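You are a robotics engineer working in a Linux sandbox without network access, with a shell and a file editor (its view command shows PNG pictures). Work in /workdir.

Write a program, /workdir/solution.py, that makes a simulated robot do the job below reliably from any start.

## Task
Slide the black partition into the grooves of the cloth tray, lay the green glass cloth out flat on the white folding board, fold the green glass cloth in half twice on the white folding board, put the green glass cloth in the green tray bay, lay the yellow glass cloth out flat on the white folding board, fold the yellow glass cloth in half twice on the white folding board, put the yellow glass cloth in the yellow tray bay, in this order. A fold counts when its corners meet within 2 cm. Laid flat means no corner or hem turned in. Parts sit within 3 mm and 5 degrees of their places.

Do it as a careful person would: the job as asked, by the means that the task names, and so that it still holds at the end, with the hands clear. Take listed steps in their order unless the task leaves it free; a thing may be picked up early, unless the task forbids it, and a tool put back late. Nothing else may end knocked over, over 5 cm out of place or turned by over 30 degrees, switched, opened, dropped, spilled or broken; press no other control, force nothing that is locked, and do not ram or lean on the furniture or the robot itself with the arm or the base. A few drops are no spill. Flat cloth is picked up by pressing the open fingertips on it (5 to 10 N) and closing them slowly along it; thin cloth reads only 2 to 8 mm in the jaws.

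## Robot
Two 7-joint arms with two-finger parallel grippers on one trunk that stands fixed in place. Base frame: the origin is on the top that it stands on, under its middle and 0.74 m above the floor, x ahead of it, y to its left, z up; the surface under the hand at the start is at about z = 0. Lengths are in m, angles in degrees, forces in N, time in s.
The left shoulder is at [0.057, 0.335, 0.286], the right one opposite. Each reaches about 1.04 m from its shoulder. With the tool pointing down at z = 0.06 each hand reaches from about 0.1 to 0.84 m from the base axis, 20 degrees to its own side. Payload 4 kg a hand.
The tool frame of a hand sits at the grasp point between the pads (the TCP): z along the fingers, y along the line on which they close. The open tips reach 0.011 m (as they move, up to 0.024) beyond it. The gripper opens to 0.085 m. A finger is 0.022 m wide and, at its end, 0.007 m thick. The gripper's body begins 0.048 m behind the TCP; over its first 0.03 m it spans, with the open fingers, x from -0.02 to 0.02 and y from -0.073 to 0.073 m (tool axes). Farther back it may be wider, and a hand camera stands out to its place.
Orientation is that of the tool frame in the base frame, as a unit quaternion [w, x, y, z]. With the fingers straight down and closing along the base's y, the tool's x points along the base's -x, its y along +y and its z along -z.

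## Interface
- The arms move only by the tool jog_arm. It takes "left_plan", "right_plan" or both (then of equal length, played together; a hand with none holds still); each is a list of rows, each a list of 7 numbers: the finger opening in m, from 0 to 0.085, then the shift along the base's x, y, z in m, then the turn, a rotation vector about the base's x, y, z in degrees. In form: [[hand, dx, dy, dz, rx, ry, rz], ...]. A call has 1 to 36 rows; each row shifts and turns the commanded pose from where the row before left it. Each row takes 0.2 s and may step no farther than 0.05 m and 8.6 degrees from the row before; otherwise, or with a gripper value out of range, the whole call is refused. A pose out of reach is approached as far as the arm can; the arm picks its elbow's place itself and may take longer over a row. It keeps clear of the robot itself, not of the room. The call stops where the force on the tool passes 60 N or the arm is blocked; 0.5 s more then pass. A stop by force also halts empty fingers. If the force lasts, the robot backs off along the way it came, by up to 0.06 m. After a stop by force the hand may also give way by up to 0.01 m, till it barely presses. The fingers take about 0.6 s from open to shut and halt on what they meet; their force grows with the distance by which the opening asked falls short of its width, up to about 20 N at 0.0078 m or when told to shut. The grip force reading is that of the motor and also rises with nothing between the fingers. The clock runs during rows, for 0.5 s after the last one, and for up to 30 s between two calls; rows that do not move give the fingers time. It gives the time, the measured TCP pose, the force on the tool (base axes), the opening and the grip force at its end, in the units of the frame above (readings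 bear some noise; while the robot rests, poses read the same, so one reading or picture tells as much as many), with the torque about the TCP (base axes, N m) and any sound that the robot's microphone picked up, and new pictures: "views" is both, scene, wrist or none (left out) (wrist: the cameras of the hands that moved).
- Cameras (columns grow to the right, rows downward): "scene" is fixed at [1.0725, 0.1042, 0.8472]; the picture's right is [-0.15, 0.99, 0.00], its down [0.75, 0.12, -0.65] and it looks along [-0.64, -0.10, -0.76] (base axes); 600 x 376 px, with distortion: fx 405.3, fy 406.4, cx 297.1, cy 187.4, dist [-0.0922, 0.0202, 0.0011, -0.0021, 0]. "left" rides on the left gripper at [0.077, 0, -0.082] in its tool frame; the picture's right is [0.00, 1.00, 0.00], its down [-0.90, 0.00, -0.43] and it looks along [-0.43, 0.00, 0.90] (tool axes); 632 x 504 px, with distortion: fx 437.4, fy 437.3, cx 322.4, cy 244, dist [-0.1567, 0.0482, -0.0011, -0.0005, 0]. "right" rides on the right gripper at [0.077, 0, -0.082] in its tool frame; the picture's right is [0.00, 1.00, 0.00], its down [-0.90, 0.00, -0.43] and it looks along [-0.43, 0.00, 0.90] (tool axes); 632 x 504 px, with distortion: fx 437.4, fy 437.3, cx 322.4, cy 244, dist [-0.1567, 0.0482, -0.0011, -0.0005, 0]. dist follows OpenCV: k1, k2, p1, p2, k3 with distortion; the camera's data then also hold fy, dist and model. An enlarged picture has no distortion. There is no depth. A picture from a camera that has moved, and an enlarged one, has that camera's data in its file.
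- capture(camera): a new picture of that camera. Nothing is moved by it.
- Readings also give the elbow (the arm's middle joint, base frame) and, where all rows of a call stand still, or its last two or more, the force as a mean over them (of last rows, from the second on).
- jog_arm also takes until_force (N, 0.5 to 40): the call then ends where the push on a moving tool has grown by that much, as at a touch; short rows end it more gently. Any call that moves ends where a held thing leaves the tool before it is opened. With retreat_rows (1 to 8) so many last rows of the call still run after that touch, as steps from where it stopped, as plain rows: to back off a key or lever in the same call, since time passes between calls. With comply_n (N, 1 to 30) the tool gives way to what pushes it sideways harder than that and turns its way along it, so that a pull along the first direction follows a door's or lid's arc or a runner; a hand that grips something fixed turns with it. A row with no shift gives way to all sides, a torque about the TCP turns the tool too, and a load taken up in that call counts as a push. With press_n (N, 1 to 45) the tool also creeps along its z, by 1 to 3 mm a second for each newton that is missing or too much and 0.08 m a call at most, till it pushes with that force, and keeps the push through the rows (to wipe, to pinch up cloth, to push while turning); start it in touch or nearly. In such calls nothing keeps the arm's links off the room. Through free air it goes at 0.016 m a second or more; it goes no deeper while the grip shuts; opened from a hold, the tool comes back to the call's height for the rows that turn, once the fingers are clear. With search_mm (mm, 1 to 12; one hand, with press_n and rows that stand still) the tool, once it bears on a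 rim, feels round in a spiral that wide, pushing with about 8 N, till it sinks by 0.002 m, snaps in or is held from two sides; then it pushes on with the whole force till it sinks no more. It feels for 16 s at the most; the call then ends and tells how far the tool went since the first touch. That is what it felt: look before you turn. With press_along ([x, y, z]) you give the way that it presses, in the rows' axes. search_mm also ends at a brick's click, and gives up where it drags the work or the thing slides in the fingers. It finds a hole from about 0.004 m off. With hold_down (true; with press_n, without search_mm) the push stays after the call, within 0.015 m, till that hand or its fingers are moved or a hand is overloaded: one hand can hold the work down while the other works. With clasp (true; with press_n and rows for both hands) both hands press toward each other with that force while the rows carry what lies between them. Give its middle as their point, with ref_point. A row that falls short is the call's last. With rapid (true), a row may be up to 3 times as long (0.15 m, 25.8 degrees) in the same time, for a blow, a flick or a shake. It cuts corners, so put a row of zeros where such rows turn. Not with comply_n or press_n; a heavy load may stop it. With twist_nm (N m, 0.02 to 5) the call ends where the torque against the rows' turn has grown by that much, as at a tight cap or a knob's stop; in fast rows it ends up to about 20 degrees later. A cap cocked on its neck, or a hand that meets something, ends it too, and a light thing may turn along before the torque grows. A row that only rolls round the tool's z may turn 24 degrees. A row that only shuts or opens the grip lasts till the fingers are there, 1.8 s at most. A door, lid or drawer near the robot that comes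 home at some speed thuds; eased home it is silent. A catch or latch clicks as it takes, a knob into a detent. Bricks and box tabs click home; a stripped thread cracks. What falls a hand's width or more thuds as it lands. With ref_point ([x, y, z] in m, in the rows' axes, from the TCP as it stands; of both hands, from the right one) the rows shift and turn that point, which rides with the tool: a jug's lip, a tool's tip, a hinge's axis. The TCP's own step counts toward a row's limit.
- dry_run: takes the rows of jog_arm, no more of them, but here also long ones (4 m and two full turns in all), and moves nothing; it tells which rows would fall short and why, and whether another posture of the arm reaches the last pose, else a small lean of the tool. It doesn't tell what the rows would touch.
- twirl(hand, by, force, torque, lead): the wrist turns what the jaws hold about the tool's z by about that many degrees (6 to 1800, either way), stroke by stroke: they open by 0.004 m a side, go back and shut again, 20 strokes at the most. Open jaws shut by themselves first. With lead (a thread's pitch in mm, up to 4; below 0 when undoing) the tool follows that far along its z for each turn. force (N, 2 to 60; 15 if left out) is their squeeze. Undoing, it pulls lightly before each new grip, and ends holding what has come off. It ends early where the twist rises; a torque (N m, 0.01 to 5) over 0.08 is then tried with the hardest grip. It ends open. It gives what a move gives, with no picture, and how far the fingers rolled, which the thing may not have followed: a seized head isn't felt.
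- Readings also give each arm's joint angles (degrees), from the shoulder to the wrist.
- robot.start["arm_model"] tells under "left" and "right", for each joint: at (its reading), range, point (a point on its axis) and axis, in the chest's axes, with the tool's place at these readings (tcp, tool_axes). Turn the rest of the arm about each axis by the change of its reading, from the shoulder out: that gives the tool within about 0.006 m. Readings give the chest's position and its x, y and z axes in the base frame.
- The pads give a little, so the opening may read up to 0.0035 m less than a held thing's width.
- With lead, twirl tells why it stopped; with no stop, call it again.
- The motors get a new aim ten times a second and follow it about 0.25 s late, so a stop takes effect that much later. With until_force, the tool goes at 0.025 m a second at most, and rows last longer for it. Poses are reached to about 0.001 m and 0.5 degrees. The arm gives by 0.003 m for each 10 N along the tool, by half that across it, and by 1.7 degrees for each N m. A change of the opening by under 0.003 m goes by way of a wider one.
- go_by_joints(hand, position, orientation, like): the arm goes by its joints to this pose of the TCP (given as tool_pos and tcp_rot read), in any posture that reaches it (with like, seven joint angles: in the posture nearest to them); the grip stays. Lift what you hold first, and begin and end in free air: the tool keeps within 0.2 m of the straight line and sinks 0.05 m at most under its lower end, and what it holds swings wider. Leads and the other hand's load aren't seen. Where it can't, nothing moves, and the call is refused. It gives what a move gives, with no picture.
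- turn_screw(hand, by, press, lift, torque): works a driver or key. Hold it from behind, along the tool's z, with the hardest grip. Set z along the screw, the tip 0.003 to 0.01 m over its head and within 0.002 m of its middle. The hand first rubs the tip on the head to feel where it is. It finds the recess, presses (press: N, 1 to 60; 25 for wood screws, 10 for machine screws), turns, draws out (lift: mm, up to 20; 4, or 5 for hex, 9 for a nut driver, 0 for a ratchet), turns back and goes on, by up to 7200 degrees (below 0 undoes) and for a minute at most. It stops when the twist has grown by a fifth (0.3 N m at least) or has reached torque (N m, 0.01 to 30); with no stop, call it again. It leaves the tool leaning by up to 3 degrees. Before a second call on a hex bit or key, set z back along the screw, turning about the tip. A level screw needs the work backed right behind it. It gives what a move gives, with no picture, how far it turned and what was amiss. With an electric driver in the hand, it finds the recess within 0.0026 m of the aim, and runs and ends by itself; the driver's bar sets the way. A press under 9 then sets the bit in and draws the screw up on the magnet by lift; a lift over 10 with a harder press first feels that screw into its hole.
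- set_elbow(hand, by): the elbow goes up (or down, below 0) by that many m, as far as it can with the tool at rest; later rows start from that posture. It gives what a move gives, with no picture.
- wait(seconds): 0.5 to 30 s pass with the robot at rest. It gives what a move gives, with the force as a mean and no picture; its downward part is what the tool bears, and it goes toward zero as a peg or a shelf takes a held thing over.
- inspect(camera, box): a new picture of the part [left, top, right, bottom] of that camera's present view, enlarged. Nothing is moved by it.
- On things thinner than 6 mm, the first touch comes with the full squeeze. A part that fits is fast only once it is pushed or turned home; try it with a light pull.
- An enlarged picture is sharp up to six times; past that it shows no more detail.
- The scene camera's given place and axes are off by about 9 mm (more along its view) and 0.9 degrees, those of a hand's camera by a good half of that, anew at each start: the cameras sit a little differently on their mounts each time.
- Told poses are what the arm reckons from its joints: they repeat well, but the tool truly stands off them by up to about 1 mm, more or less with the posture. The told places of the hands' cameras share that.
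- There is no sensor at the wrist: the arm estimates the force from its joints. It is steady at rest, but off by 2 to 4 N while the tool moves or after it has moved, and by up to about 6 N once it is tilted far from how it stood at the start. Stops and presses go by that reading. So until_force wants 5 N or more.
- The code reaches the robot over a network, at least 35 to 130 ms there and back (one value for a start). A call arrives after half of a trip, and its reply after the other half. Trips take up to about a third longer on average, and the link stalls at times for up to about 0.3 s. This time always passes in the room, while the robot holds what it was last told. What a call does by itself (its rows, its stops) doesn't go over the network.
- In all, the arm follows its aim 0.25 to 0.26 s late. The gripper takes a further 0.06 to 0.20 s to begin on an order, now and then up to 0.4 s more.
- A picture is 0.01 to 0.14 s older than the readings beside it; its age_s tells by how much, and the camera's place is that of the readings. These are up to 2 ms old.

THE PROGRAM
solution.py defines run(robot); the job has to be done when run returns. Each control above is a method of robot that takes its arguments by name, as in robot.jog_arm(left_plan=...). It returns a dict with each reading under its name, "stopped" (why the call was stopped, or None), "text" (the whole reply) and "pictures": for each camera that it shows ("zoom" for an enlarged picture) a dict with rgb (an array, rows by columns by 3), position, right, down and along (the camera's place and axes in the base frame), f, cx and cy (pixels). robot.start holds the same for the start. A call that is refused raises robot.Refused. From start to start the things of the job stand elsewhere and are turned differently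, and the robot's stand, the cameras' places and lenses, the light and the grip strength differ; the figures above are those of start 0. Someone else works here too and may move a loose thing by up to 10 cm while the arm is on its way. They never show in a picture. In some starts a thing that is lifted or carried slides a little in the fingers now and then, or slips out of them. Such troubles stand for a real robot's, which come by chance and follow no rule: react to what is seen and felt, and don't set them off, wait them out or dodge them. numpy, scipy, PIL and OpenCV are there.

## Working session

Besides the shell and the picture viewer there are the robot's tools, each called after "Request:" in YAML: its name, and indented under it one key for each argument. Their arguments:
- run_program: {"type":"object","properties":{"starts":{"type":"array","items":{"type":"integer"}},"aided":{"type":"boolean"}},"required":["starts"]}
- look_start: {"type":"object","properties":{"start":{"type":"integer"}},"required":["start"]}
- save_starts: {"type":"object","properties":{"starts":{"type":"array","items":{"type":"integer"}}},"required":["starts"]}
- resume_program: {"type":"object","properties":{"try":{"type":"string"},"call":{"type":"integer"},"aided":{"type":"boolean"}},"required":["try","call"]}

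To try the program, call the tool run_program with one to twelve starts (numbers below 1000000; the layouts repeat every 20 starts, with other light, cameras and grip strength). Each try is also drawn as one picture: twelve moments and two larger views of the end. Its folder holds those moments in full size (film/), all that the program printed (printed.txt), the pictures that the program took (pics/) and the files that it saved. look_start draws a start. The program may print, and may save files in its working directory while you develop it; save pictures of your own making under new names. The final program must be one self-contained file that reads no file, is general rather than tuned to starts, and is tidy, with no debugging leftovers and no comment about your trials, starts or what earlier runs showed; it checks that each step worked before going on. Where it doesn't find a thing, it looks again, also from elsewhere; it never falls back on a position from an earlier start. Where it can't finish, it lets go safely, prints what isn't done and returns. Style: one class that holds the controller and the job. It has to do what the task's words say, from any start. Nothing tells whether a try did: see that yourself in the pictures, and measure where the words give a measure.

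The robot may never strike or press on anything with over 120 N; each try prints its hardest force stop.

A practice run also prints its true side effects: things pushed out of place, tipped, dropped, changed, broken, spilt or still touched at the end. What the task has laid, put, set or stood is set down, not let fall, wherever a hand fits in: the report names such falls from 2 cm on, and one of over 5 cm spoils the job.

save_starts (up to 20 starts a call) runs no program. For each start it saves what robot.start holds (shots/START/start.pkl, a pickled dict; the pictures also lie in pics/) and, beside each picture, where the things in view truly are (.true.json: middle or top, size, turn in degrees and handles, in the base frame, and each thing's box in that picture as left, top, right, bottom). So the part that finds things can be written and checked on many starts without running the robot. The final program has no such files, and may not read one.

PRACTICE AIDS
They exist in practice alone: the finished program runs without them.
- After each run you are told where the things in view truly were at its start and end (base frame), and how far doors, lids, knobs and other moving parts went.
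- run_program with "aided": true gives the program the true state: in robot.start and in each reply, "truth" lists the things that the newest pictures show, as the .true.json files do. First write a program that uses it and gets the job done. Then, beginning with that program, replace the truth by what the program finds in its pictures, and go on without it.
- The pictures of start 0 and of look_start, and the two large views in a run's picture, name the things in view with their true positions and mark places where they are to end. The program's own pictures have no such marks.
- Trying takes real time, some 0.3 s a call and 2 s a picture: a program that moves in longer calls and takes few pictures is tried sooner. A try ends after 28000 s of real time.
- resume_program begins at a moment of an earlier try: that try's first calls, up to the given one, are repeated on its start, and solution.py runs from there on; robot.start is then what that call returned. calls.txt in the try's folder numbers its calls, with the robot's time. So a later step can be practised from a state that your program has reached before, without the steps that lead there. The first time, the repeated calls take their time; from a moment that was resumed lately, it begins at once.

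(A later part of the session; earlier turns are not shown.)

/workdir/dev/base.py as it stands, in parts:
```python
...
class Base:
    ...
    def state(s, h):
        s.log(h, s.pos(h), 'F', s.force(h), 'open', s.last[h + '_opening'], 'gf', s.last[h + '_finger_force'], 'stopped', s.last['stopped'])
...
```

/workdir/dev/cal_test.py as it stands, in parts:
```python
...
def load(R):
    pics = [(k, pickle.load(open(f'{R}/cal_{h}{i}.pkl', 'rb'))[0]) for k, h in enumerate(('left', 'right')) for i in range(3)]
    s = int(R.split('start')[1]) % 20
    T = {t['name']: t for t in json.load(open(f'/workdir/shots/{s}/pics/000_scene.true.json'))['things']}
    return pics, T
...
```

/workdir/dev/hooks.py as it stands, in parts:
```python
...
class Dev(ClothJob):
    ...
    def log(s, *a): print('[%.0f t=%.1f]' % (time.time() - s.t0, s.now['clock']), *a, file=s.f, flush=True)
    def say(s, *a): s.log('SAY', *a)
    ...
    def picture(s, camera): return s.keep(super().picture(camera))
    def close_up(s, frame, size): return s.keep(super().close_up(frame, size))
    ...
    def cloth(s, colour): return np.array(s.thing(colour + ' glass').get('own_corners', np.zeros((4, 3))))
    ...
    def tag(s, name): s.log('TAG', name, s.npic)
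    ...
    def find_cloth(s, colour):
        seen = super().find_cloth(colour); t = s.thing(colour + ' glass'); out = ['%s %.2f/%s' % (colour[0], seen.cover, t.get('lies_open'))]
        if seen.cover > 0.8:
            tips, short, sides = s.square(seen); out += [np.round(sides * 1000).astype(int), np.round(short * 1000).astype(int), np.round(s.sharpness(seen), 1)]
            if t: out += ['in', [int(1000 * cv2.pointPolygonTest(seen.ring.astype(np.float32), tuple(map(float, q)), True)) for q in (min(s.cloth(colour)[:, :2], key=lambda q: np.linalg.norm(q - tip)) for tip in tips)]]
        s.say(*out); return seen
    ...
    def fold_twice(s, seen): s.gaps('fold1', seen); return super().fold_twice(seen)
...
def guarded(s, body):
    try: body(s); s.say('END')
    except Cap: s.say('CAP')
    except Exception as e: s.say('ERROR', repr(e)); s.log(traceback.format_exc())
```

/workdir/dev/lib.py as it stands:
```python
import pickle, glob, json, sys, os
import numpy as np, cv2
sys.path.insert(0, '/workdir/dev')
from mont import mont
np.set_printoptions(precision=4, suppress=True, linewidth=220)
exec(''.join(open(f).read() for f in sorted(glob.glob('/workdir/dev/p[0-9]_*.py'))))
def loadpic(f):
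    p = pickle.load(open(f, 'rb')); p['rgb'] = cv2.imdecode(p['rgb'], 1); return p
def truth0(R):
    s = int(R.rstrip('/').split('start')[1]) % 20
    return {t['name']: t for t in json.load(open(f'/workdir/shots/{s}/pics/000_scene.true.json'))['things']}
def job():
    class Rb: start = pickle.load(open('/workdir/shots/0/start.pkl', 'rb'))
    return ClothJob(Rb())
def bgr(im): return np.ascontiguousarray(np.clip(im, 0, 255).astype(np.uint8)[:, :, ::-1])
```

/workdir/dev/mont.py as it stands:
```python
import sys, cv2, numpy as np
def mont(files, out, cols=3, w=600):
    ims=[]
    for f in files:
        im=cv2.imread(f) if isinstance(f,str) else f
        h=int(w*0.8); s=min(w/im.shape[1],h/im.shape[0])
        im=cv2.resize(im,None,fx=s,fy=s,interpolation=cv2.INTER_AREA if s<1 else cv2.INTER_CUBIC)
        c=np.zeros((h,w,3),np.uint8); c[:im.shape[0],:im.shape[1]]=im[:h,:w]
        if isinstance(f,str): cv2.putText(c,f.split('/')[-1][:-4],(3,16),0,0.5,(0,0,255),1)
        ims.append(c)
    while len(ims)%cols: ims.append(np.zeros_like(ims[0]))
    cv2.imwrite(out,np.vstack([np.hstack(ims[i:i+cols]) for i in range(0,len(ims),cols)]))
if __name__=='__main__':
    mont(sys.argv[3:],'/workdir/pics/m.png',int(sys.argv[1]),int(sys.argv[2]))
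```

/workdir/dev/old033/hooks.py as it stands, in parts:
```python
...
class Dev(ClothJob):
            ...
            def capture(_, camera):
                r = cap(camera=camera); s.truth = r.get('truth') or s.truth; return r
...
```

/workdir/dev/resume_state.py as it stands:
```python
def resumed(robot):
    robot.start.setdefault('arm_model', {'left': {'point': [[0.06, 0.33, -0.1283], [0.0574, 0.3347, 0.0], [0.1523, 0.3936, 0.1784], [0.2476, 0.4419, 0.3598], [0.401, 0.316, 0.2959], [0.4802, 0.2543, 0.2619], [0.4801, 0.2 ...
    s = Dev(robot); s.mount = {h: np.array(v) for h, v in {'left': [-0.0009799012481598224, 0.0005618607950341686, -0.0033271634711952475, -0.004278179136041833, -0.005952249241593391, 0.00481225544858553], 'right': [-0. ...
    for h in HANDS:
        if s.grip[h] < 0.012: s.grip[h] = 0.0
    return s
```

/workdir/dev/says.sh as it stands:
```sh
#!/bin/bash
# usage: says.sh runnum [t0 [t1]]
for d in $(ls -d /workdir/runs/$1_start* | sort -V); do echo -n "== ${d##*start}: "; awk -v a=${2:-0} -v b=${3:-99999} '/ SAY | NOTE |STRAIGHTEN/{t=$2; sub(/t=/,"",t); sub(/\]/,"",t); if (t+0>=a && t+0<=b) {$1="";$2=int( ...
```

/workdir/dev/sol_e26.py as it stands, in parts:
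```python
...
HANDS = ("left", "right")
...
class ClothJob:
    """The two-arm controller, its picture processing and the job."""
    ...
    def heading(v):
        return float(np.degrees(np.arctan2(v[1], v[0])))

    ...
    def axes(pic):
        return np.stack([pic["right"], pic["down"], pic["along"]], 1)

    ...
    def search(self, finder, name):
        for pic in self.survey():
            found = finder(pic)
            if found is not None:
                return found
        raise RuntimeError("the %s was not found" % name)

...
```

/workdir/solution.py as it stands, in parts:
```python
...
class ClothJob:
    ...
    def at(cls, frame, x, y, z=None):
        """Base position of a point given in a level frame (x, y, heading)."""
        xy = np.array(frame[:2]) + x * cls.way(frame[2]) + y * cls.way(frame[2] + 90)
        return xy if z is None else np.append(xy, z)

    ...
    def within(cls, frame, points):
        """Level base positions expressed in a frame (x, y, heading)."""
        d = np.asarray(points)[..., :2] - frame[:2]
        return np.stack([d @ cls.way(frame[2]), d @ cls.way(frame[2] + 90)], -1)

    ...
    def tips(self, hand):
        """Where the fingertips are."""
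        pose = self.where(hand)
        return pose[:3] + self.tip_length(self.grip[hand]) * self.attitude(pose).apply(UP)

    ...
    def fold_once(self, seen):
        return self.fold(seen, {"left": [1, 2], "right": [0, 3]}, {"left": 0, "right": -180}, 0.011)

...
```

View /workdir/pics/m.png

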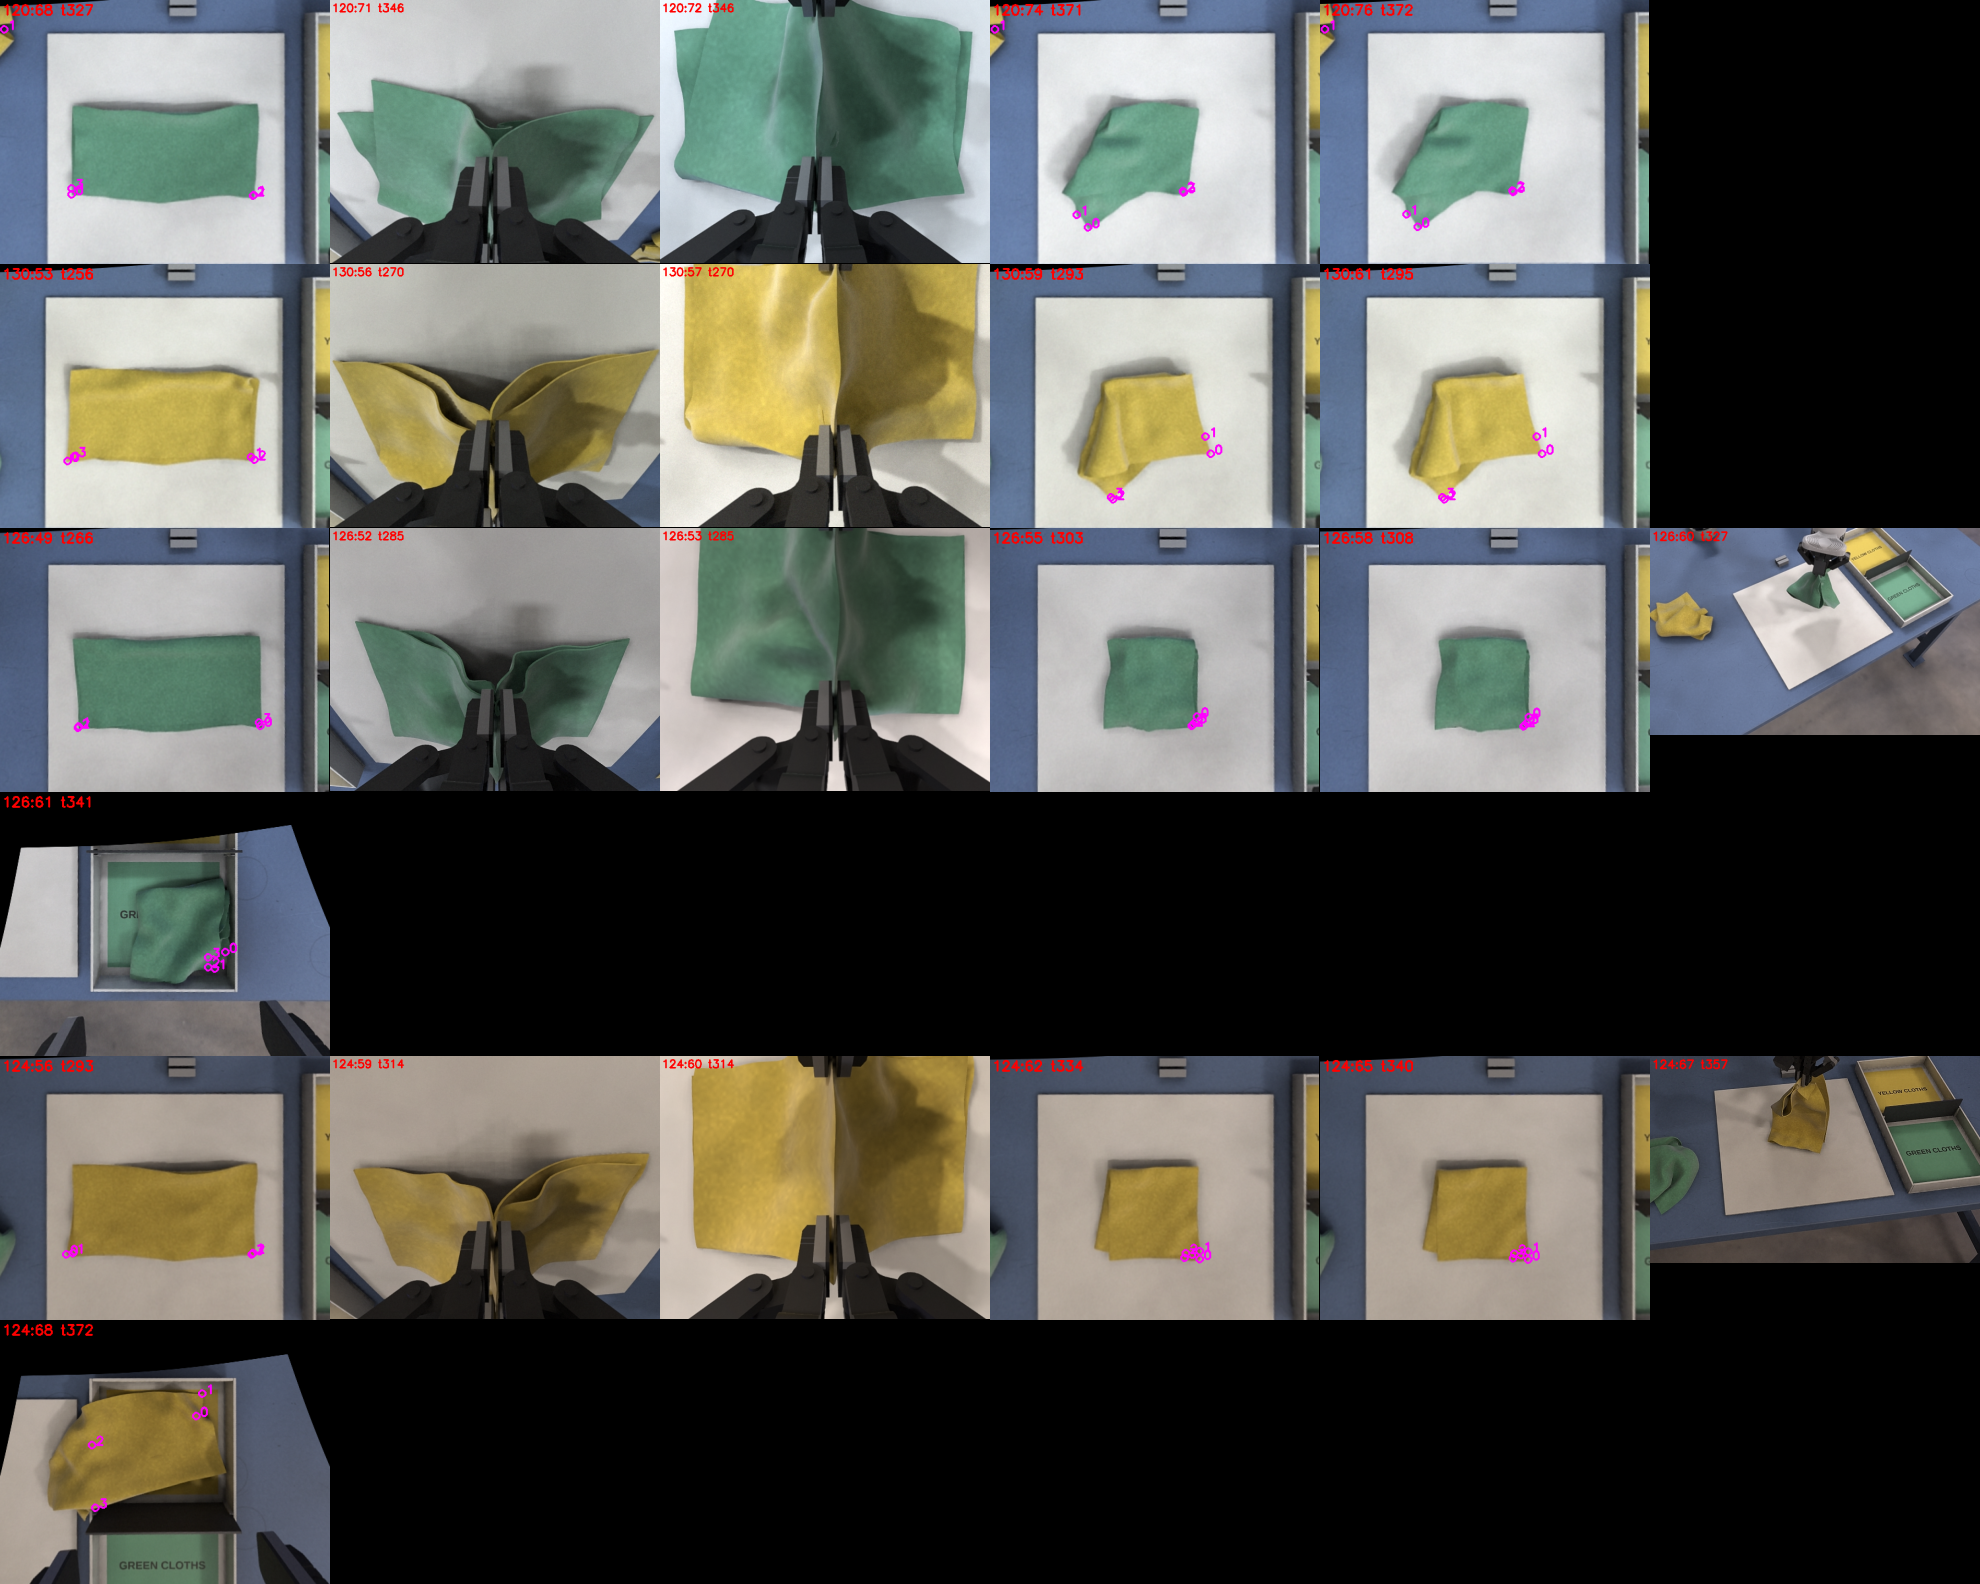

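```bash
cd /workdir/dev; cat > pl.py <<'E'
"""usage: pl.py run t0 t1 : compact jog lines"""
import sys,re
R='/workdir/runs/'+sys.argv[1]; a,b=float(sys.argv[2]),float(sys.argv[3])
for l in open(R+'/log.txt'):
    m=re.match(r'\[\d+ t=([\d.]+)\]\s+(.*)',l)
    if not m or not a<=float(m[1])<=b: continue
    t,s=m[1],m[2]
    if s.startswith('jog'):
        hs=re.findall(r"\('(\w)', \[(.*?)\], 'F', \[(.*?)\], 'o', ([\d.e-]+)",s)
        print(t,s.split('(')[0].replace("'",''),*['%s[%s] F%s o%.1f'%(h,' '.join('%.0f'%(float(v)*(1000 if i<3 else 1)) for i,v in enumerate(p.split(','))),F.split(',')[2],1000*float(o)) for h,p,F,o in hs])
    elif s.startswith(('SAY','NOTE')): print(t,s[:150])
E
python3 pl.py 038_start120 336 347; python3 pl.py 038_start130 261 270;  python3 pl.py 038_start126 274 300; python3 pl.py 038_start124 304 315;  python3 pl.py 038_start131 280 291; ./says.sh 035 280 | grep -E "fold2" | cut -c1-900; nproc; python3 -c "import mujoco" 
```

```text
336.8 jog 6 {press_n: 6.0}  l[603 101 33 179 -16 1] F 6.0 o14.4 r[498 107 32 -182 16 0] F 5.4 o14.8
337.5 jog 1 {}  l[602 101 34 178 -16 1] F 1.7 o14.1 r[497 105 33 -182 16 -0] F 3.4 o14.8
343.1 jog 1 {}  l[602 101 34 179 -16 1] F 3.7 o2.2 r[497 105 33 -182 16 -0] F 2.9 o4.1
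344.8 jog 3 {}  l[602 101 52 178 -16 1] F 0.5 o2.2 r[496 104 50 -182 16 -1] F -1.4 o2.2
344.8 SAY pinch l2.2 r2.2
345.7 jog 2 {}  l[602 102 78 178 -16 1] F 0.4 o2.2 r[495 104 76 -182 16 -0] F 0.1 o2.2
345.7 SAY lop 4
345.7 SAY lop 10
261.5 jog 3 {}  l[545 99 31 178 -16 0] F 1.3 o52.4 r[438 103 31 -182 16 -1] F 1.3 o52.4
264.9 jog 6 {press_n: 6.0}  l[546 97 33 177 -16 0] F 7.5 o15.1 r[440 103 34 -182 16 -1] F 6.1 o14.8
265.8 jog 1 {}  l[546 98 34 178 -16 0] F 3.2 o15.1 r[438 103 34 -182 16 -1] F 1.6 o14.5
267.2 jog 1 {}  l[546 98 33 178 -16 0] F 2.6 o2.4 r[438 103 35 -182 16 -1] F 1.6 o2.0
268.4 jog 3 {}  l[546 99 52 178 -16 0] F -0.4 o2.4 r[438 103 55 -182 16 -1] F -0.5 o2.0
268.4 SAY pinch l2.4 r2.0
269.6 jog 2 {}  l[546 98 78 178 -16 0] F 0.5 o2.4 r[437 103 80 -182 16 -1] F 1.1 o2.0
269.6 SAY lop 3
269.6 SAY lop 1
275.8 jog 6 {press_n: 6.0}  l[549 162 33 183 -16 -0] F 6.9 o15.7 r[441 158 32 -177 16 1] F 6.3 o14.7
276.7 jog 1 {}  l[548 162 33 182 -16 -1] F 2.2 o15.2 r[439 157 33 -177 16 1] F 3.4 o14.4
282.3 jog 1 {}  l[548 161 33 183 -16 -1] F 1.9 o3.5 r[439 157 34 -177 16 1] F 4.9 o5.1
283.8 jog 2 {}  l[548 161 52 183 -16 -1] F 1.6 o3.5 r[439 157 52 -177 16 1] F 0.4 o2.9
283.8 SAY pinch l3.5 r2.9
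284.9 jog 2 {}  l[548 162 77 183 -16 -1] F 1.4 o3.5 r[439 157 77 -177 16 1] F 0.8 o2.9
284.9 SAY lop 4
284.9 SAY lop 6
289.0 jog 16 {}  l[586 210 192 270 0 -16] F -0.2 o3.2 r[586 101 191 -90 0 16] F 0.3 o2.9
294.3 jog 23 {}  l[429 210 39 270 15 -16] F 2.3 o3.2 r[429 101 40 -90 16 16] F 3.5 o2.9
295.5 jog 2 {}  l[429 210 38 270 15 -16] F 0.9 o26.4 r[429 101 38 -90 16 16] F 0.9 o25.9
297.1 jog 3 {}  l[429 210 108 270 15 -16] F 0.8 o26.4 r[429 101 108 -90 16 16] F -0.4 o25.9
305.5 jog 6 {press_n: 6.0}  l[595 98 33 177 -16 1] F 6.1 o16.8 r[495 106 33 -183 16 -1] F 6.7 o15.6
306.3 jog 1 {}  l[594 99 34 177 -16 1] F 2.0 o16.3 r[493 106 34 -183 16 -1] F 3.7 o15.1
311.9 jog 1 {}  l[594 99 34 177 -16 1] F 4.2 o4.3 r[493 106 33 -183 16 -1] F 1.7 o3.6
313.1 jog 3 {}  l[593 100 50 177 -16 1] F -0.8 o4.3 r[492 105 50 -183 16 -1] F -3.0 o3.6
313.1 SAY pinch l4.3 r3.6
314.3 jog 3 {}  l[593 100 76 177 -16 1] F -1.2 o4.3 r[491 105 76 -183 16 -1] F -1.9 o3.6
314.3 SAY lop 2
314.3 SAY lop 3
282.0 jog 6 {press_n: 6.0}  l[594 145 33 176 -16 1] F 7.4 o15.2 r[487 155 33 -184 16 -1] F 7.9 o15.2
282.8 jog 1 {}  l[595 146 34 176 -16 1] F 3.0 o14.8 r[485 154 33 -183 16 -1] F 3.2 o14.8
288.4 jog 1 {}  l[595 147 33 177 -16 1] F 2.7 o6.4 r[485 154 33 -183 16 -1] F 2.9 o2.0
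289.5 jog 2 {}  l[594 148 52 177 -16 1] F -0.6 o6.0 r[485 154 53 -183 16 -1] F 0.8 o2.0
289.5 SAY pinch l6.0 r2.0
290.8 jog 3 {}  l[594 148 76 177 -16 1] F -1.2 o6.0 r[486 154 78 -183 16 -1] F 1.4 o2.0
290.8 SAY lop 2
290.8 SAY lop 5
== 107:  293 STRAIGHTEN go_ r; 297 g 0.50/0.53; 297 fold1 [144 286] [[4, 7, 4], [-3, 3, 2]]; 316 pinch l3.0 r2.2; 317 lop 0; 317 lop 4; 337 g 0.25/0.28; 339 g 0.25/0.28; 339 fold2 [140 147] max 18 [[-2, -5, -3], [9, -4, 0], [1, 7, 0], [-7, 4, 1]]; 356 g 0.26/0.28; 356 turned [141 153] max 16 [[-6, 2, -3], [-4, -8, 0], [7, -1, 1], [3, 6, 2]]; 371 pinch l4.1; 381 bay max 26 [[10, 8, -4], [-7, -10, -2], [8, -2, 1], [-11, 5, 3]]; 381 END;
2
```

```bash
cd /workdir/dev; cat > state.py <<'E'
"""usage: state.py run  -> dev/resume_state.py"""
from lib import *
import re
R = '/workdir/runs/' + sys.argv[1]; mount = {}; first = None
for f in sorted(glob.glob(R + '/p*.pkl'))[::-1]:
    p = loadpic(f)
    first = first or p
    if p['camera'] not in mount and p['board'] is not None:
        u, _, v = np.linalg.svd(p['told'][1]); A = u @ v
        mount[p['camera']] = np.append(A.T @ (p['position'] - p['told'][0]), Rotation.from_matrix(A.T @ ClothJob.axes(p)).as_rotvec()).tolist()
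    if len(mount) == 3: break
edge = re.findall(r'edge (\S+)', open(R + '/log.txt').read())[-1]
st = pickle.load(open('/workdir/shots/0/start.pkl', 'rb'))
am = {h: {'point': np.array(st['arm_model'][h]['point']).tolist()} for h in HANDS}
open('/workdir/dev/resume_state.py', 'w').write(f'''def resumed(robot, cls=None):
    robot.start.setdefault('arm_model', {am})
    robot.start['pictures'] = robot.capture(camera='scene')['pictures']
    s = (cls or Dev)(robot); s.mount = {{h: np.array(v) for h, v in {mount}.items()}}; s.board = np.array({first['board'].tolist()}); s.tray = np.array({first['tray'].tolist()})
    s.stand = np.array({first['stand'].tolist()}); s.edge = {edge}; s.cap = 1e9; s.log('edge', s.edge)
    for h in HANDS:
        if s.grip[h] < 0.012: s.grip[h] = 0.0
    return s
''')
E
python3 state.py 038_start130; cat resume_state.py | cut -c1-400; awk '$0 ~ / 2(2[6-9]|3[0-5])\./' /workdir/runs/038_start130/calls.txt | cut -c1-160; head -3 /workdir/runs/038_start130/calls.txt | cut -c1-200; python3 pl.py 038_start130 224 256
```

```text
def resumed(robot, cls=None):
    robot.start.setdefault('arm_model', {'left': {'point': [[0.06, 0.33, -0.1283], [0.0574, 0.3347, 0.0], [0.1523, 0.3936, 0.1784], [0.2476, 0.4419, 0.3598], [0.401, 0.316, 0.2959], [0.4802, 0.2543, 0.2619], [0.4801, 0.2544, 0.0945]]}, 'right': {'point': [[0.06, -0.33, -0.1283], [0.0596, -0.3354, 0.0], [0.1301, -0.3476, 0.198], [0.1976, -0.3484, 0.3973], [0.3523, -0.2191, 0.3441], [0.4326, -0.1558
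    robot.start['pictures'] = robot.capture(camera='scene')['pictures']
    s = (cls or Dev)(robot); s.mount = {h: np.array(v) for h, v in {'left': [0.003225861719089489, 0.0011895971689189853, 0.008824508130366823, -0.001500686749846192, -0.0009256982896733956, -0.0012087497397882201], 'scene': [-0.015053080471259375, -0.001553392639462759, -0.010317039166928199, -0.007805660352424945, 0.009803423103055226, -0.0005306022307257514], 'right': [-0.002841645102253734, -0
    s.stand = np.array([0.26933104918090467, 0.12951390078682162, -0.12915165422079827]); s.edge = 0.213; s.cap = 1e9; s.log('edge', s.edge)
    for h in HANDS:
        if s.grip[h] < 0.012: s.grip[h] = 0.0
    return s
137 230.1 s jog_arm
138 230.2 s capture
139 233.0 s jog_arm
140 233.1 s capture
141 233.3 s capture
142 234.5 s jog_arm
1 2.2 s jog_arm
2 2.3 s capture
3 2.5 s capture
224.0 jog 8 {press_n: 6.0}  l[383 220 30 231 0 -8] F 0.1 o55.9 r[386 -14 30 -223 0 7] F -0.1 o56.4
225.2 jog 3 {}  l[383 220 92 231 -0 -7] F 0.0 o56.4 r[387 -14 92 -223 0 7] F 1.6 o56.4
230.1 jog 19 {rapid: True}  r[360 -421 260 -90 0 -0] F -1.0 o56.4 l[370 94 417 5 0 0] F 1.8 o85.2
230.1 SAY y 0.99/1.0 [271 275 272 274] [1 2 1 3] [0.6 1.  0.9 1. ] in [-4, -5, -4, -1]
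233.0 jog 10 {rapid: True}  l[479 239 84 93 -0 -0] F 0.0 o52.0 r[494 -16 83 -87 -0 -0] F 2.3 o52.4
234.5 jog 3 {}  l[480 239 29 93 -0 0] F 0.5 o52.0 r[493 -17 29 -87 -0 0] F 1.7 o52.4
237.4 jog 6 {press_n: 6.0}  l[482 238 31 93 -0 -0] F 5.4 o13.9 r[494 -16 31 -87 0 0] F 7.3 o13.9
238.2 jog 1 {}  l[480 239 32 93 -0 0] F 0.5 o13.6 r[493 -17 32 -87 0 0] F 1.9 o13.6
239.8 jog 1 {}  l[480 238 32 93 0 0] F 1.0 o2.4 r[493 -17 32 -87 0 0] F 1.3 o2.4
241.0 jog 3 {}  l[480 238 52 93 0 0] F 0.5 o2.4 r[494 -18 52 -87 0 0] F -0.4 o2.4
241.0 SAY pinch l2.4 r2.4
242.1 jog 2 {}  l[480 238 77 93 0 0] F 1.3 o2.4 r[493 -17 77 -87 0 0] F 0.3 o2.4
242.1 SAY lop 4
242.1 SAY lop 3
244.6 jog 8 {}  l[584 232 189 90 -0 -0] F 0.6 o2.4 r[585 -24 190 -90 -0 -0] F 0.4 o2.4
250.0 jog 23 {}  l[428 232 37 90 15 0] F 0.6 o2.4 r[428 -24 36 -90 15 0] F 0.2 o2.4
251.2 jog 2 {}  l[428 232 37 90 15 0] F 2.0 o26.4 r[428 -24 36 -90 15 0] F -0.4 o26.4
252.4 jog 3 {}  l[428 232 107 90 15 0] F 1.0 o26.4 r[428 -24 106 -90 15 0] F 0.7 o26.4
255.5 jog 10 {rapid: True}  r[360 -420 261 -90 0 0] F 1.3 o26.4 l[370 95 418 5 0 0] F 0.9 o85.2
255.5 SAY y 0.49/0.54
255.5 SAY fold1 [141 285] [[7, -10, 1], [-4, -5, 3]]
```

```bash
cd /workdir/dev; cat >> hooks.py <<'E'
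def probe(s, name, cams=(), size=(0.5, 0.5)):
    s.close_up((*s.at(s.board, 0.03, 0), s.board[2]), size); s.tag('hung')
    for c in cams: s.picture(c); s.tag('hung')
    c = s.cloth(s.colour); loc = np.c_[s.within(s.board, c), c[:, 2]]
    s.say('P', name, ' '.join('%d:(%.0f %.0f %.0f)' % (k, *(1000 * q)) for k, q in enumerate(loc)), '|', *['%s(%.0f %.0f %.0f)o%.1f' % (h[0], *1000 * s.within(s.board, s.tips(h)), 1000 * s.tips(h)[2], 1000 * s.now[h + '_opening']) for h in HANDS if s.tips(h)[2] < 0.225])
Dev.probe = probe
E
cat > rb.sh <<'E'
#!/bin/bash
cd /workdir; cat dev/p[0-9]_*.py dev/hooks.py dev/resume_state.py dev/$1.py > solution.py; python3 -m py_compile solution.py; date
E
chmod +x rb.sh
cat > r1.py <<'E'
class V(Dev):
    colour = 'yellow'
    def carry(s, stations, **o):
        for st in stations:
            ok = super().carry([st], **o); s.probe('st')
        return ok
    def lopsidedness(s, hand, *a):
        if hand == 'left': s.probe('ridge')
        return super().lopsidedness(hand, *a)
    def press(s, *a, **k):
        s.probe('landed'); super().press(*a, **k); s.probe('pressed', ['left'])
    def set_grip(s, hands, opening, rows=2):
        s.probe('before grip', ['left']); super().set_grip(hands, opening, rows); s.probe('grip', ['left'])
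def body(s):
    seen = s.find_cloth('yellow'); s.probe('flat'); s.fold_once(seen)
    seen = s.find_cloth('yellow'); s.probe('fold1'); s.fold_twice(seen)
    seen = s.find_cloth('yellow'); s.probe('fold2')
def run(robot):
    s = resumed(robot, V); guarded(s, body)
E
./rb.sh r1
```

```text
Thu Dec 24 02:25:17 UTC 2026
```

Request:
resume_program:
  try: "038_start130"
  call: 137
  aided: true

```text
start 130: the program ran to its end; ended at 333 s after 101 calls; force stops 0; side effects: none; picture: runs/040_start130/film.png
truly, at the start (base frame, m): partition middle [0.27, 0.13, 0.03], turned 90.0 degrees; green glass cloth middle [0.563, -0.243, 0.016], its own corners [[0.557, -0.265, 0.001], [0.67, -0.226, 0.001], [0.556, -0.242, 0.003], [0.548, -0.232, 0.003]], 35% lying open; white folding board top [0.485, 0.105, 0.005], turned 90.0 degrees; green tray bay top [0.564, 0.415, 0.004], turned 90.0 degrees; yellow glass cloth middle [0.297, -0.211, 0.014], its own corners [[0.212, -0.188, 0.003], [0.322, -0.142, 0.001], [0.221, -0.256, 0.001], [0.202, -0.173, 0.001]], 30% lying open; yellow tray bay top [0.376, 0.415, 0.004], turned 90.0 degrees; cloth tray middle [0.47, 0.415, 0.018], turned 90.0 degrees
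truly, at the end (base frame, m): partition middle [0.47, 0.416, 0.034], turned 90.0 degrees; green glass cloth middle [0.563, -0.243, 0.016], its own corners [[0.557, -0.265, 0.001], [0.67, -0.226, 0.001], [0.556, -0.242, 0.003], [0.548, -0.232, 0.003]], 35% lying open; white folding board top [0.485, 0.105, 0.005], turned 90.0 degrees; green tray bay top [0.564, 0.415, 0.004], turned 90.0 degrees; yellow glass cloth middle [0.494, 0.09, 0.014], its own corners [[0.576, 0.148, 0.01], [0.556, 0.144, 0.006], [0.575, 0.14, 0.006], [0.567, 0.136, 0.008]], 26% lying open; yellow tray bay top [0.376, 0.415, 0.004], turned 90.0 degrees
```

```bash
cd /workdir/dev; cat > sl.sh <<'E'
#!/bin/bash
# usage: sl.sh runnum  -> SAY lines, one per line
for d in $(ls -d /workdir/runs/$1_start* | sort -V); do grep -E " SAY | NOTE |Error|line " $d/log.txt | grep -v "changed by as much" | sed 's/^\[[0-9]* t=\([0-9]*\)\.[0-9]\] SAY/\1/' | cut -c1-200; done
E
chmod +x sl.sh; ./sl.sh 040; ls /workdir/runs | tail -3; tail -1 /workdir/runs/040_start130/log.txt
```

```text
231 y 0.99/1.0 [271 276 272 274] [1 2 1 3] [0.6 1.  1.  1. ] in [-4, -5, -4, -1]
231 P flat 0:(149 -132 6) 1:(134 144 7) 2:(-148 137 6) 3:(-128 -135 6) |
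236 P landed 0:(149 -132 6) 1:(134 144 7) 2:(-148 137 6) 3:(-128 -135 6) | l(-5 136 9)o52.4 r(9 -121 9)o52.4
239 P pressed 0:(131 -134 6) 1:(115 146 9) 2:(-127 139 6) 3:(-108 -135 6) | l(-4 135 7)o13.6 r(10 -120 7)o13.9
241 P before grip 0:(129 -136 6) 1:(118 144 9) 2:(-129 138 6) 3:(-108 -135 6) | l(-5 135 7)o18.4 r(9 -121 7)o13.9
247 P grip 0:(130 -135 6) 1:(117 145 8) 2:(-130 136 6) 3:(-106 -135 6) | l(-5 135 7)o2.4 r(9 -121 7)o2.7
248 pinch l2.4 r2.7
249 P ridge 0:(115 -135 6) 1:(100 144 8) 2:(-111 136 6) 3:(-86 -135 6) | l(-4 135 52)o2.4 r(9 -121 51)o2.7
249 lop 3
249 lop 4
251 P st 0:(100 -137 6) 1:(81 142 8) 2:(-67 137 6) 3:(-45 -133 6) | l(6 134 83)o2.4 r(18 -122 83)o2.7
252 P st 0:(39 -145 29) 1:(28 134 25) 2:(27 138 23) 3:(24 -130 34) | l(27 133 148)o2.4 r(37 -124 149)o2.7
253 P st 0:(69 -146 44) 1:(66 132 42) 2:(65 137 40) 3:(55 -132 50) | l(63 131 165)o2.4 r(68 -126 165)o2.7
255 P st 0:(104 -149 43) 1:(106 130 42) 2:(106 134 40) 3:(88 -135 50) | l(100 128 164)o2.4 r(100 -128 165)o2.7
257 P st 0:(259 -147 50) 1:(261 132 52) 2:(260 135 43) 3:(242 -133 51) | l(255 127 168)o2.4 r(254 -128 168)o2.7
259 P st 0:(265 -147 -35) 1:(265 131 -34) 2:(263 135 -43) 3:(254 -134 -34) | l(255 129 81)o2.4 r(255 -127 83)o2.7
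260 P st 0:(231 -148 -52) 1:(225 131 -52) 2:(222 135 -58) 3:(221 -136 -49) | l(179 128 56)o2.4 r(178 -128 56)o2.7
261 P st 0:(231 -149 0) 1:(233 129 0) 2:(235 133 -7) 3:(226 -138 -1) | l(117 129 29)o2.4 r(117 -128 30)o2.7
[190 t=264.3] NOTE ['left hand out of reach, approached as far as the arm can: row 6 (row 6: joint 4 at its end (1 is at the shoulder); short by 0.015 m and 0.0 degrees)']
264 P st 0:(67 -156 6) 1:(85 123 12) 2:(89 128 8) 3:(63 -144 6) | l(-34 128 14)o2.4 r(-51 -128 11)o2.7
264 P before grip 0:(67 -156 6) 1:(85 123 12) 2:(89 128 8) 3:(63 -144 6) | l(-34 128 14)o2.4 r(-51 -128 11)o2.7
266 P grip 0:(67 -156 6) 1:(85 123 12) 2:(88 127 9) 3:(63 -144 6) | l(-34 128 15)o26.4 r(-51 -128 13)o26.0
276 y 0.50/0.54
276 P fold1 0:(67 -156 6) 1:(85 123 12) 2:(88 127 9) 3:(63 -144 6) |
276 fold1 [144 286] [[-4, 12, 0], [-3, -4, 3]]
284 P landed 0:(67 -154 7) 1:(80 123 11) 2:(82 128 9) 3:(63 -143 6) | l(63 -14 12)o52.0 r(-33 -3 12)o52.0
287 P pressed 0:(73 -137 7) 1:(83 105 11) 2:(83 112 7) 3:(68 -127 6) | l(62 -16 9)o14.8 r(-30 -3 9)o14.8
289 P before grip 0:(74 -136 7) 1:(81 106 11) 2:(81 113 7) 3:(68 -126 6) | l(62 -14 10)o14.8 r(-30 -3 10)o14.8
294 P grip 0:(72 -135 8) 1:(78 104 10) 2:(79 112 7) 3:(66 -127 6) | l(62 -13 9)o2.7 r(-31 -3 10)o5.3
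296 pinch l2.7 r2.4
297 P ridge 0:(74 -123 8) 1:(79 86 10) 2:(82 96 7) 3:(68 -118 6) | l(61 -14 54)o2.7 r(-31 -3 53)o2.4
297 lop 1
297 lop 7
299 P st 0:(101 -79 7) 1:(74 72 9) 2:(74 82 6) 3:(94 -75 6) | l(70 -5 85)o2.7 r(-23 -10 86)o2.4
301 P st 0:(107 -0 32) 1:(77 50 52) 2:(74 43 30) 3:(90 7 32) | l(83 12 152)o2.7 r(-2 -24 151)o2.4
303 P st 0:(124 37 48) 1:(69 63 65) 2:(80 52 43) 3:(106 34 48) | l(97 36 167)o2.7 r(44 -41 167)o2.4
305 P st 0:(116 62 47) 1:(63 52 65) 2:(80 50 42) 3:(107 49 48) | l(100 46 167)o2.7 r(100 -47 167)o2.4
307 P st 0:(283 57 55) 1:(211 48 63) 2:(241 55 43) 3:(262 40 54) | l(255 47 170)o2.7 r(254 -46 169)o2.4
309 P st 0:(285 56 -30) 1:(223 50 -24) 2:(251 55 -43) 3:(270 40 -31) | l(254 46 84)o2.7 r(254 -47 85)o2.4
311 P st 0:(239 62 -43) 1:(215 53 -34) 2:(213 52 -54) 3:(230 44 -45) | l(179 45 58)o2.7 r(179 -47 58)o2.4
313 P st 0:(233 66 -5) 1:(212 53 1) 2:(229 52 -9) 3:(226 46 -1) | l(117 46 33)o2.7 r(117 -47 33)o2.4
[494 t=315.6] NOTE ['left hand out of reach, approached as far as the arm can: row 6 (row 6: joint 4 at its end (1 is at the shoulder); short by 0.017 m and 0.0 degrees)']
315 P st 0:(89 45 10) 1:(69 41 6) 2:(88 37 6) 3:(81 33 8) | l(-33 47 17)o2.7 r(-49 -46 17)o2.4
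315 P before grip 0:(89 45 10) 1:(69 41 6) 2:(88 37 6) 3:(81 33 8) | l(-33 47 17)o2.7 r(-49 -46 17)o2.4
317 P grip 0:(91 44 10) 1:(71 40 6) 2:(90 36 6) 3:(83 32 8) | l(-34 47 18)o25.7 r(-50 -47 16)o26.4
332 y 0.22/0.26
332 P fold2 0:(91 44 10) 1:(71 40 6) 2:(90 36 6) 3:(82 32 8) |
332 END
038_start130
038_start131
040_start130
[547 t=332.6] SAY END
```

```bash
cd /workdir/dev; python3 tags2.py 6 330 hung 238 277 040_start130
```

```text
(no output)
```

View /workdir/pics/m.png

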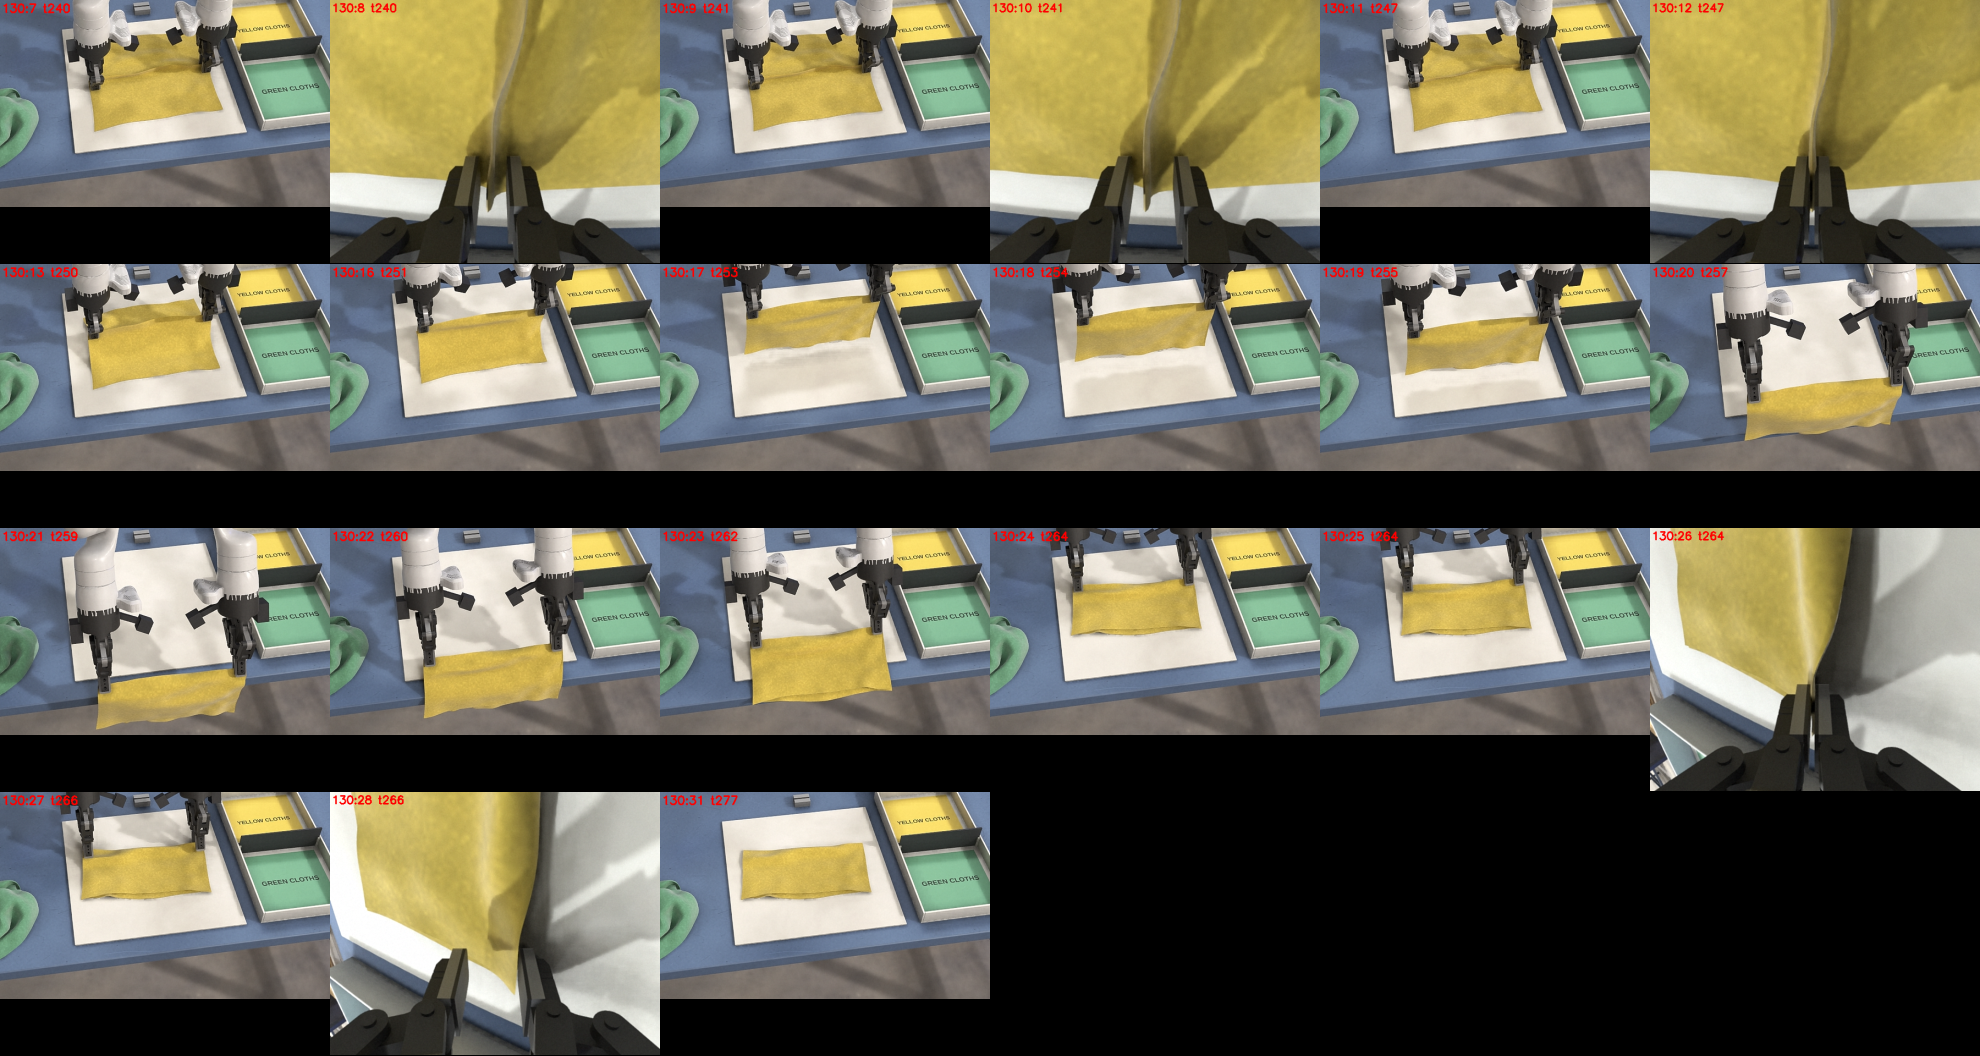

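```bash
cd /workdir/dev; cat > t3.py <<'E'
from lib import *
import re
J=job()
def corners(p,col):
    for t in p['truth'] or []:
        if t['name'].startswith(col+' glass'): return np.array(t['own_corners'])
for R in sorted(glob.glob('/workdir/runs/03[4-9]_start*')+glob.glob('/workdir/runs/04*_start*')):
    L=open(R+'/log.txt').read().split('\n')
    looks=[]; ridge=None; col=None
    for i,l in enumerate(L):
        if ' TAG look' in l: looks.append(int(l.split()[-1]))
        m=re.search(r'SAY ([gy]) \d',l)
        if m: col={'g':'green','y':'yellow'}[m[1]]
        if ' TAG ridge' in l: ridge=(looks[-1],int(l.split()[-1]))
        if ('SAY fold1' in l or 'SAY fold2' in l) and ridge:
            a=loadpic(R+'/p%03d.pkl'%ridge[0]); r=loadpic(R+'/p%03d.pkl'%ridge[1]); b=loadpic(R+'/p%03d.pkl'%looks[-1]); ridge=None
            if 'fold2' in l: continue
            A,B=corners(a,col),corners(b,col)
            pl,pr=r['poses']['left'][:2],r['poses']['right'][:2]
            fr=np.array([*(pl+pr)/2,J.heading(pl-pr)-90]); loc=J.within(fr,A)*1000
            out=[]
            for side in (-1,1):
                ks=[k for k in range(4) if loc[k,1]*side>0]; far,near=sorted(ks,key=lambda k:-loc[k,0])
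                d=(B[far]-B[near])*1000
                out.append('pred(%3.0f %3.0f) got(%3.0f %3.0f)'%(loc[far,0]+loc[near,0],loc[far,1]-loc[near,1],d[0],d[1]))
            print(R[-12:],col[0],*out,'sides',np.round(np.linalg.norm(A-np.roll(A,1,0),axis=1)*1000))
E
python3 t3.py
```

```text
035_start107 g pred(  1   8) got( -3   3) pred(  0   8) got(  4   7) sides [281. 273. 280. 273.]Traceback (most recent call last):
  File "/workdir/dev/t3.py", line 8, in <module>
    L=open(R+'/log.txt').read().split('\n')
      ~~~~^^^^^^^^^^^^^^
FileNotFoundError: [Errno 2] No such file or directory: '/workdir/runs/036_start0/log.txt'
```

```bash
cd /workdir/dev; sed -i "s|    L=open(R+'/log.txt')|    if not os.path.exists(R+'/log.txt'): continue\n    L=open(R+'/log.txt')|" t3.py; python3 t3.py
```

```text
035_start107 g pred(  1   8) got( -3   3) pred(  0   8) got(  4   7) sides [281. 273. 280. 273.]
038_start120 g pred( -5  -5) got( -9   0) pred(  2   4) got(  1  -1) sides [268. 267. 279. 276.]
038_start123 g pred(  3   5) got(  3   3) pred(  1  12) got(  1  12) sides [268. 274. 277. 267.]
038_start124 y pred(  3  13) got( -2  10) pred(  2   5) got( -2   2) sides [279. 270. 271. 276.]
038_start126 g pred( -6  -1) got( -2   1) pred(  0  -1) got(  5   2) sides [278. 273. 280. 273.]
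038_start127 y pred( -2  -6) got( -8  -9) pred(  1 -10) got( -8 -19) sides [274. 276. 276. 272.]
038_start130 y pred(  3 -11) got(  7 -10) pred( -4  -7) got( -4  -5) sides [277. 276. 282. 273.]
038_start131 y pred(  6  -6) got(  5  -4) pred(  6   1) got(  0   0) sides [283. 277. 280. 270.]
040_start130 y pred(  2 -12) got(  4 -12) pred( -4  -8) got( -3  -4) sides [277. 276. 282. 273.]
```

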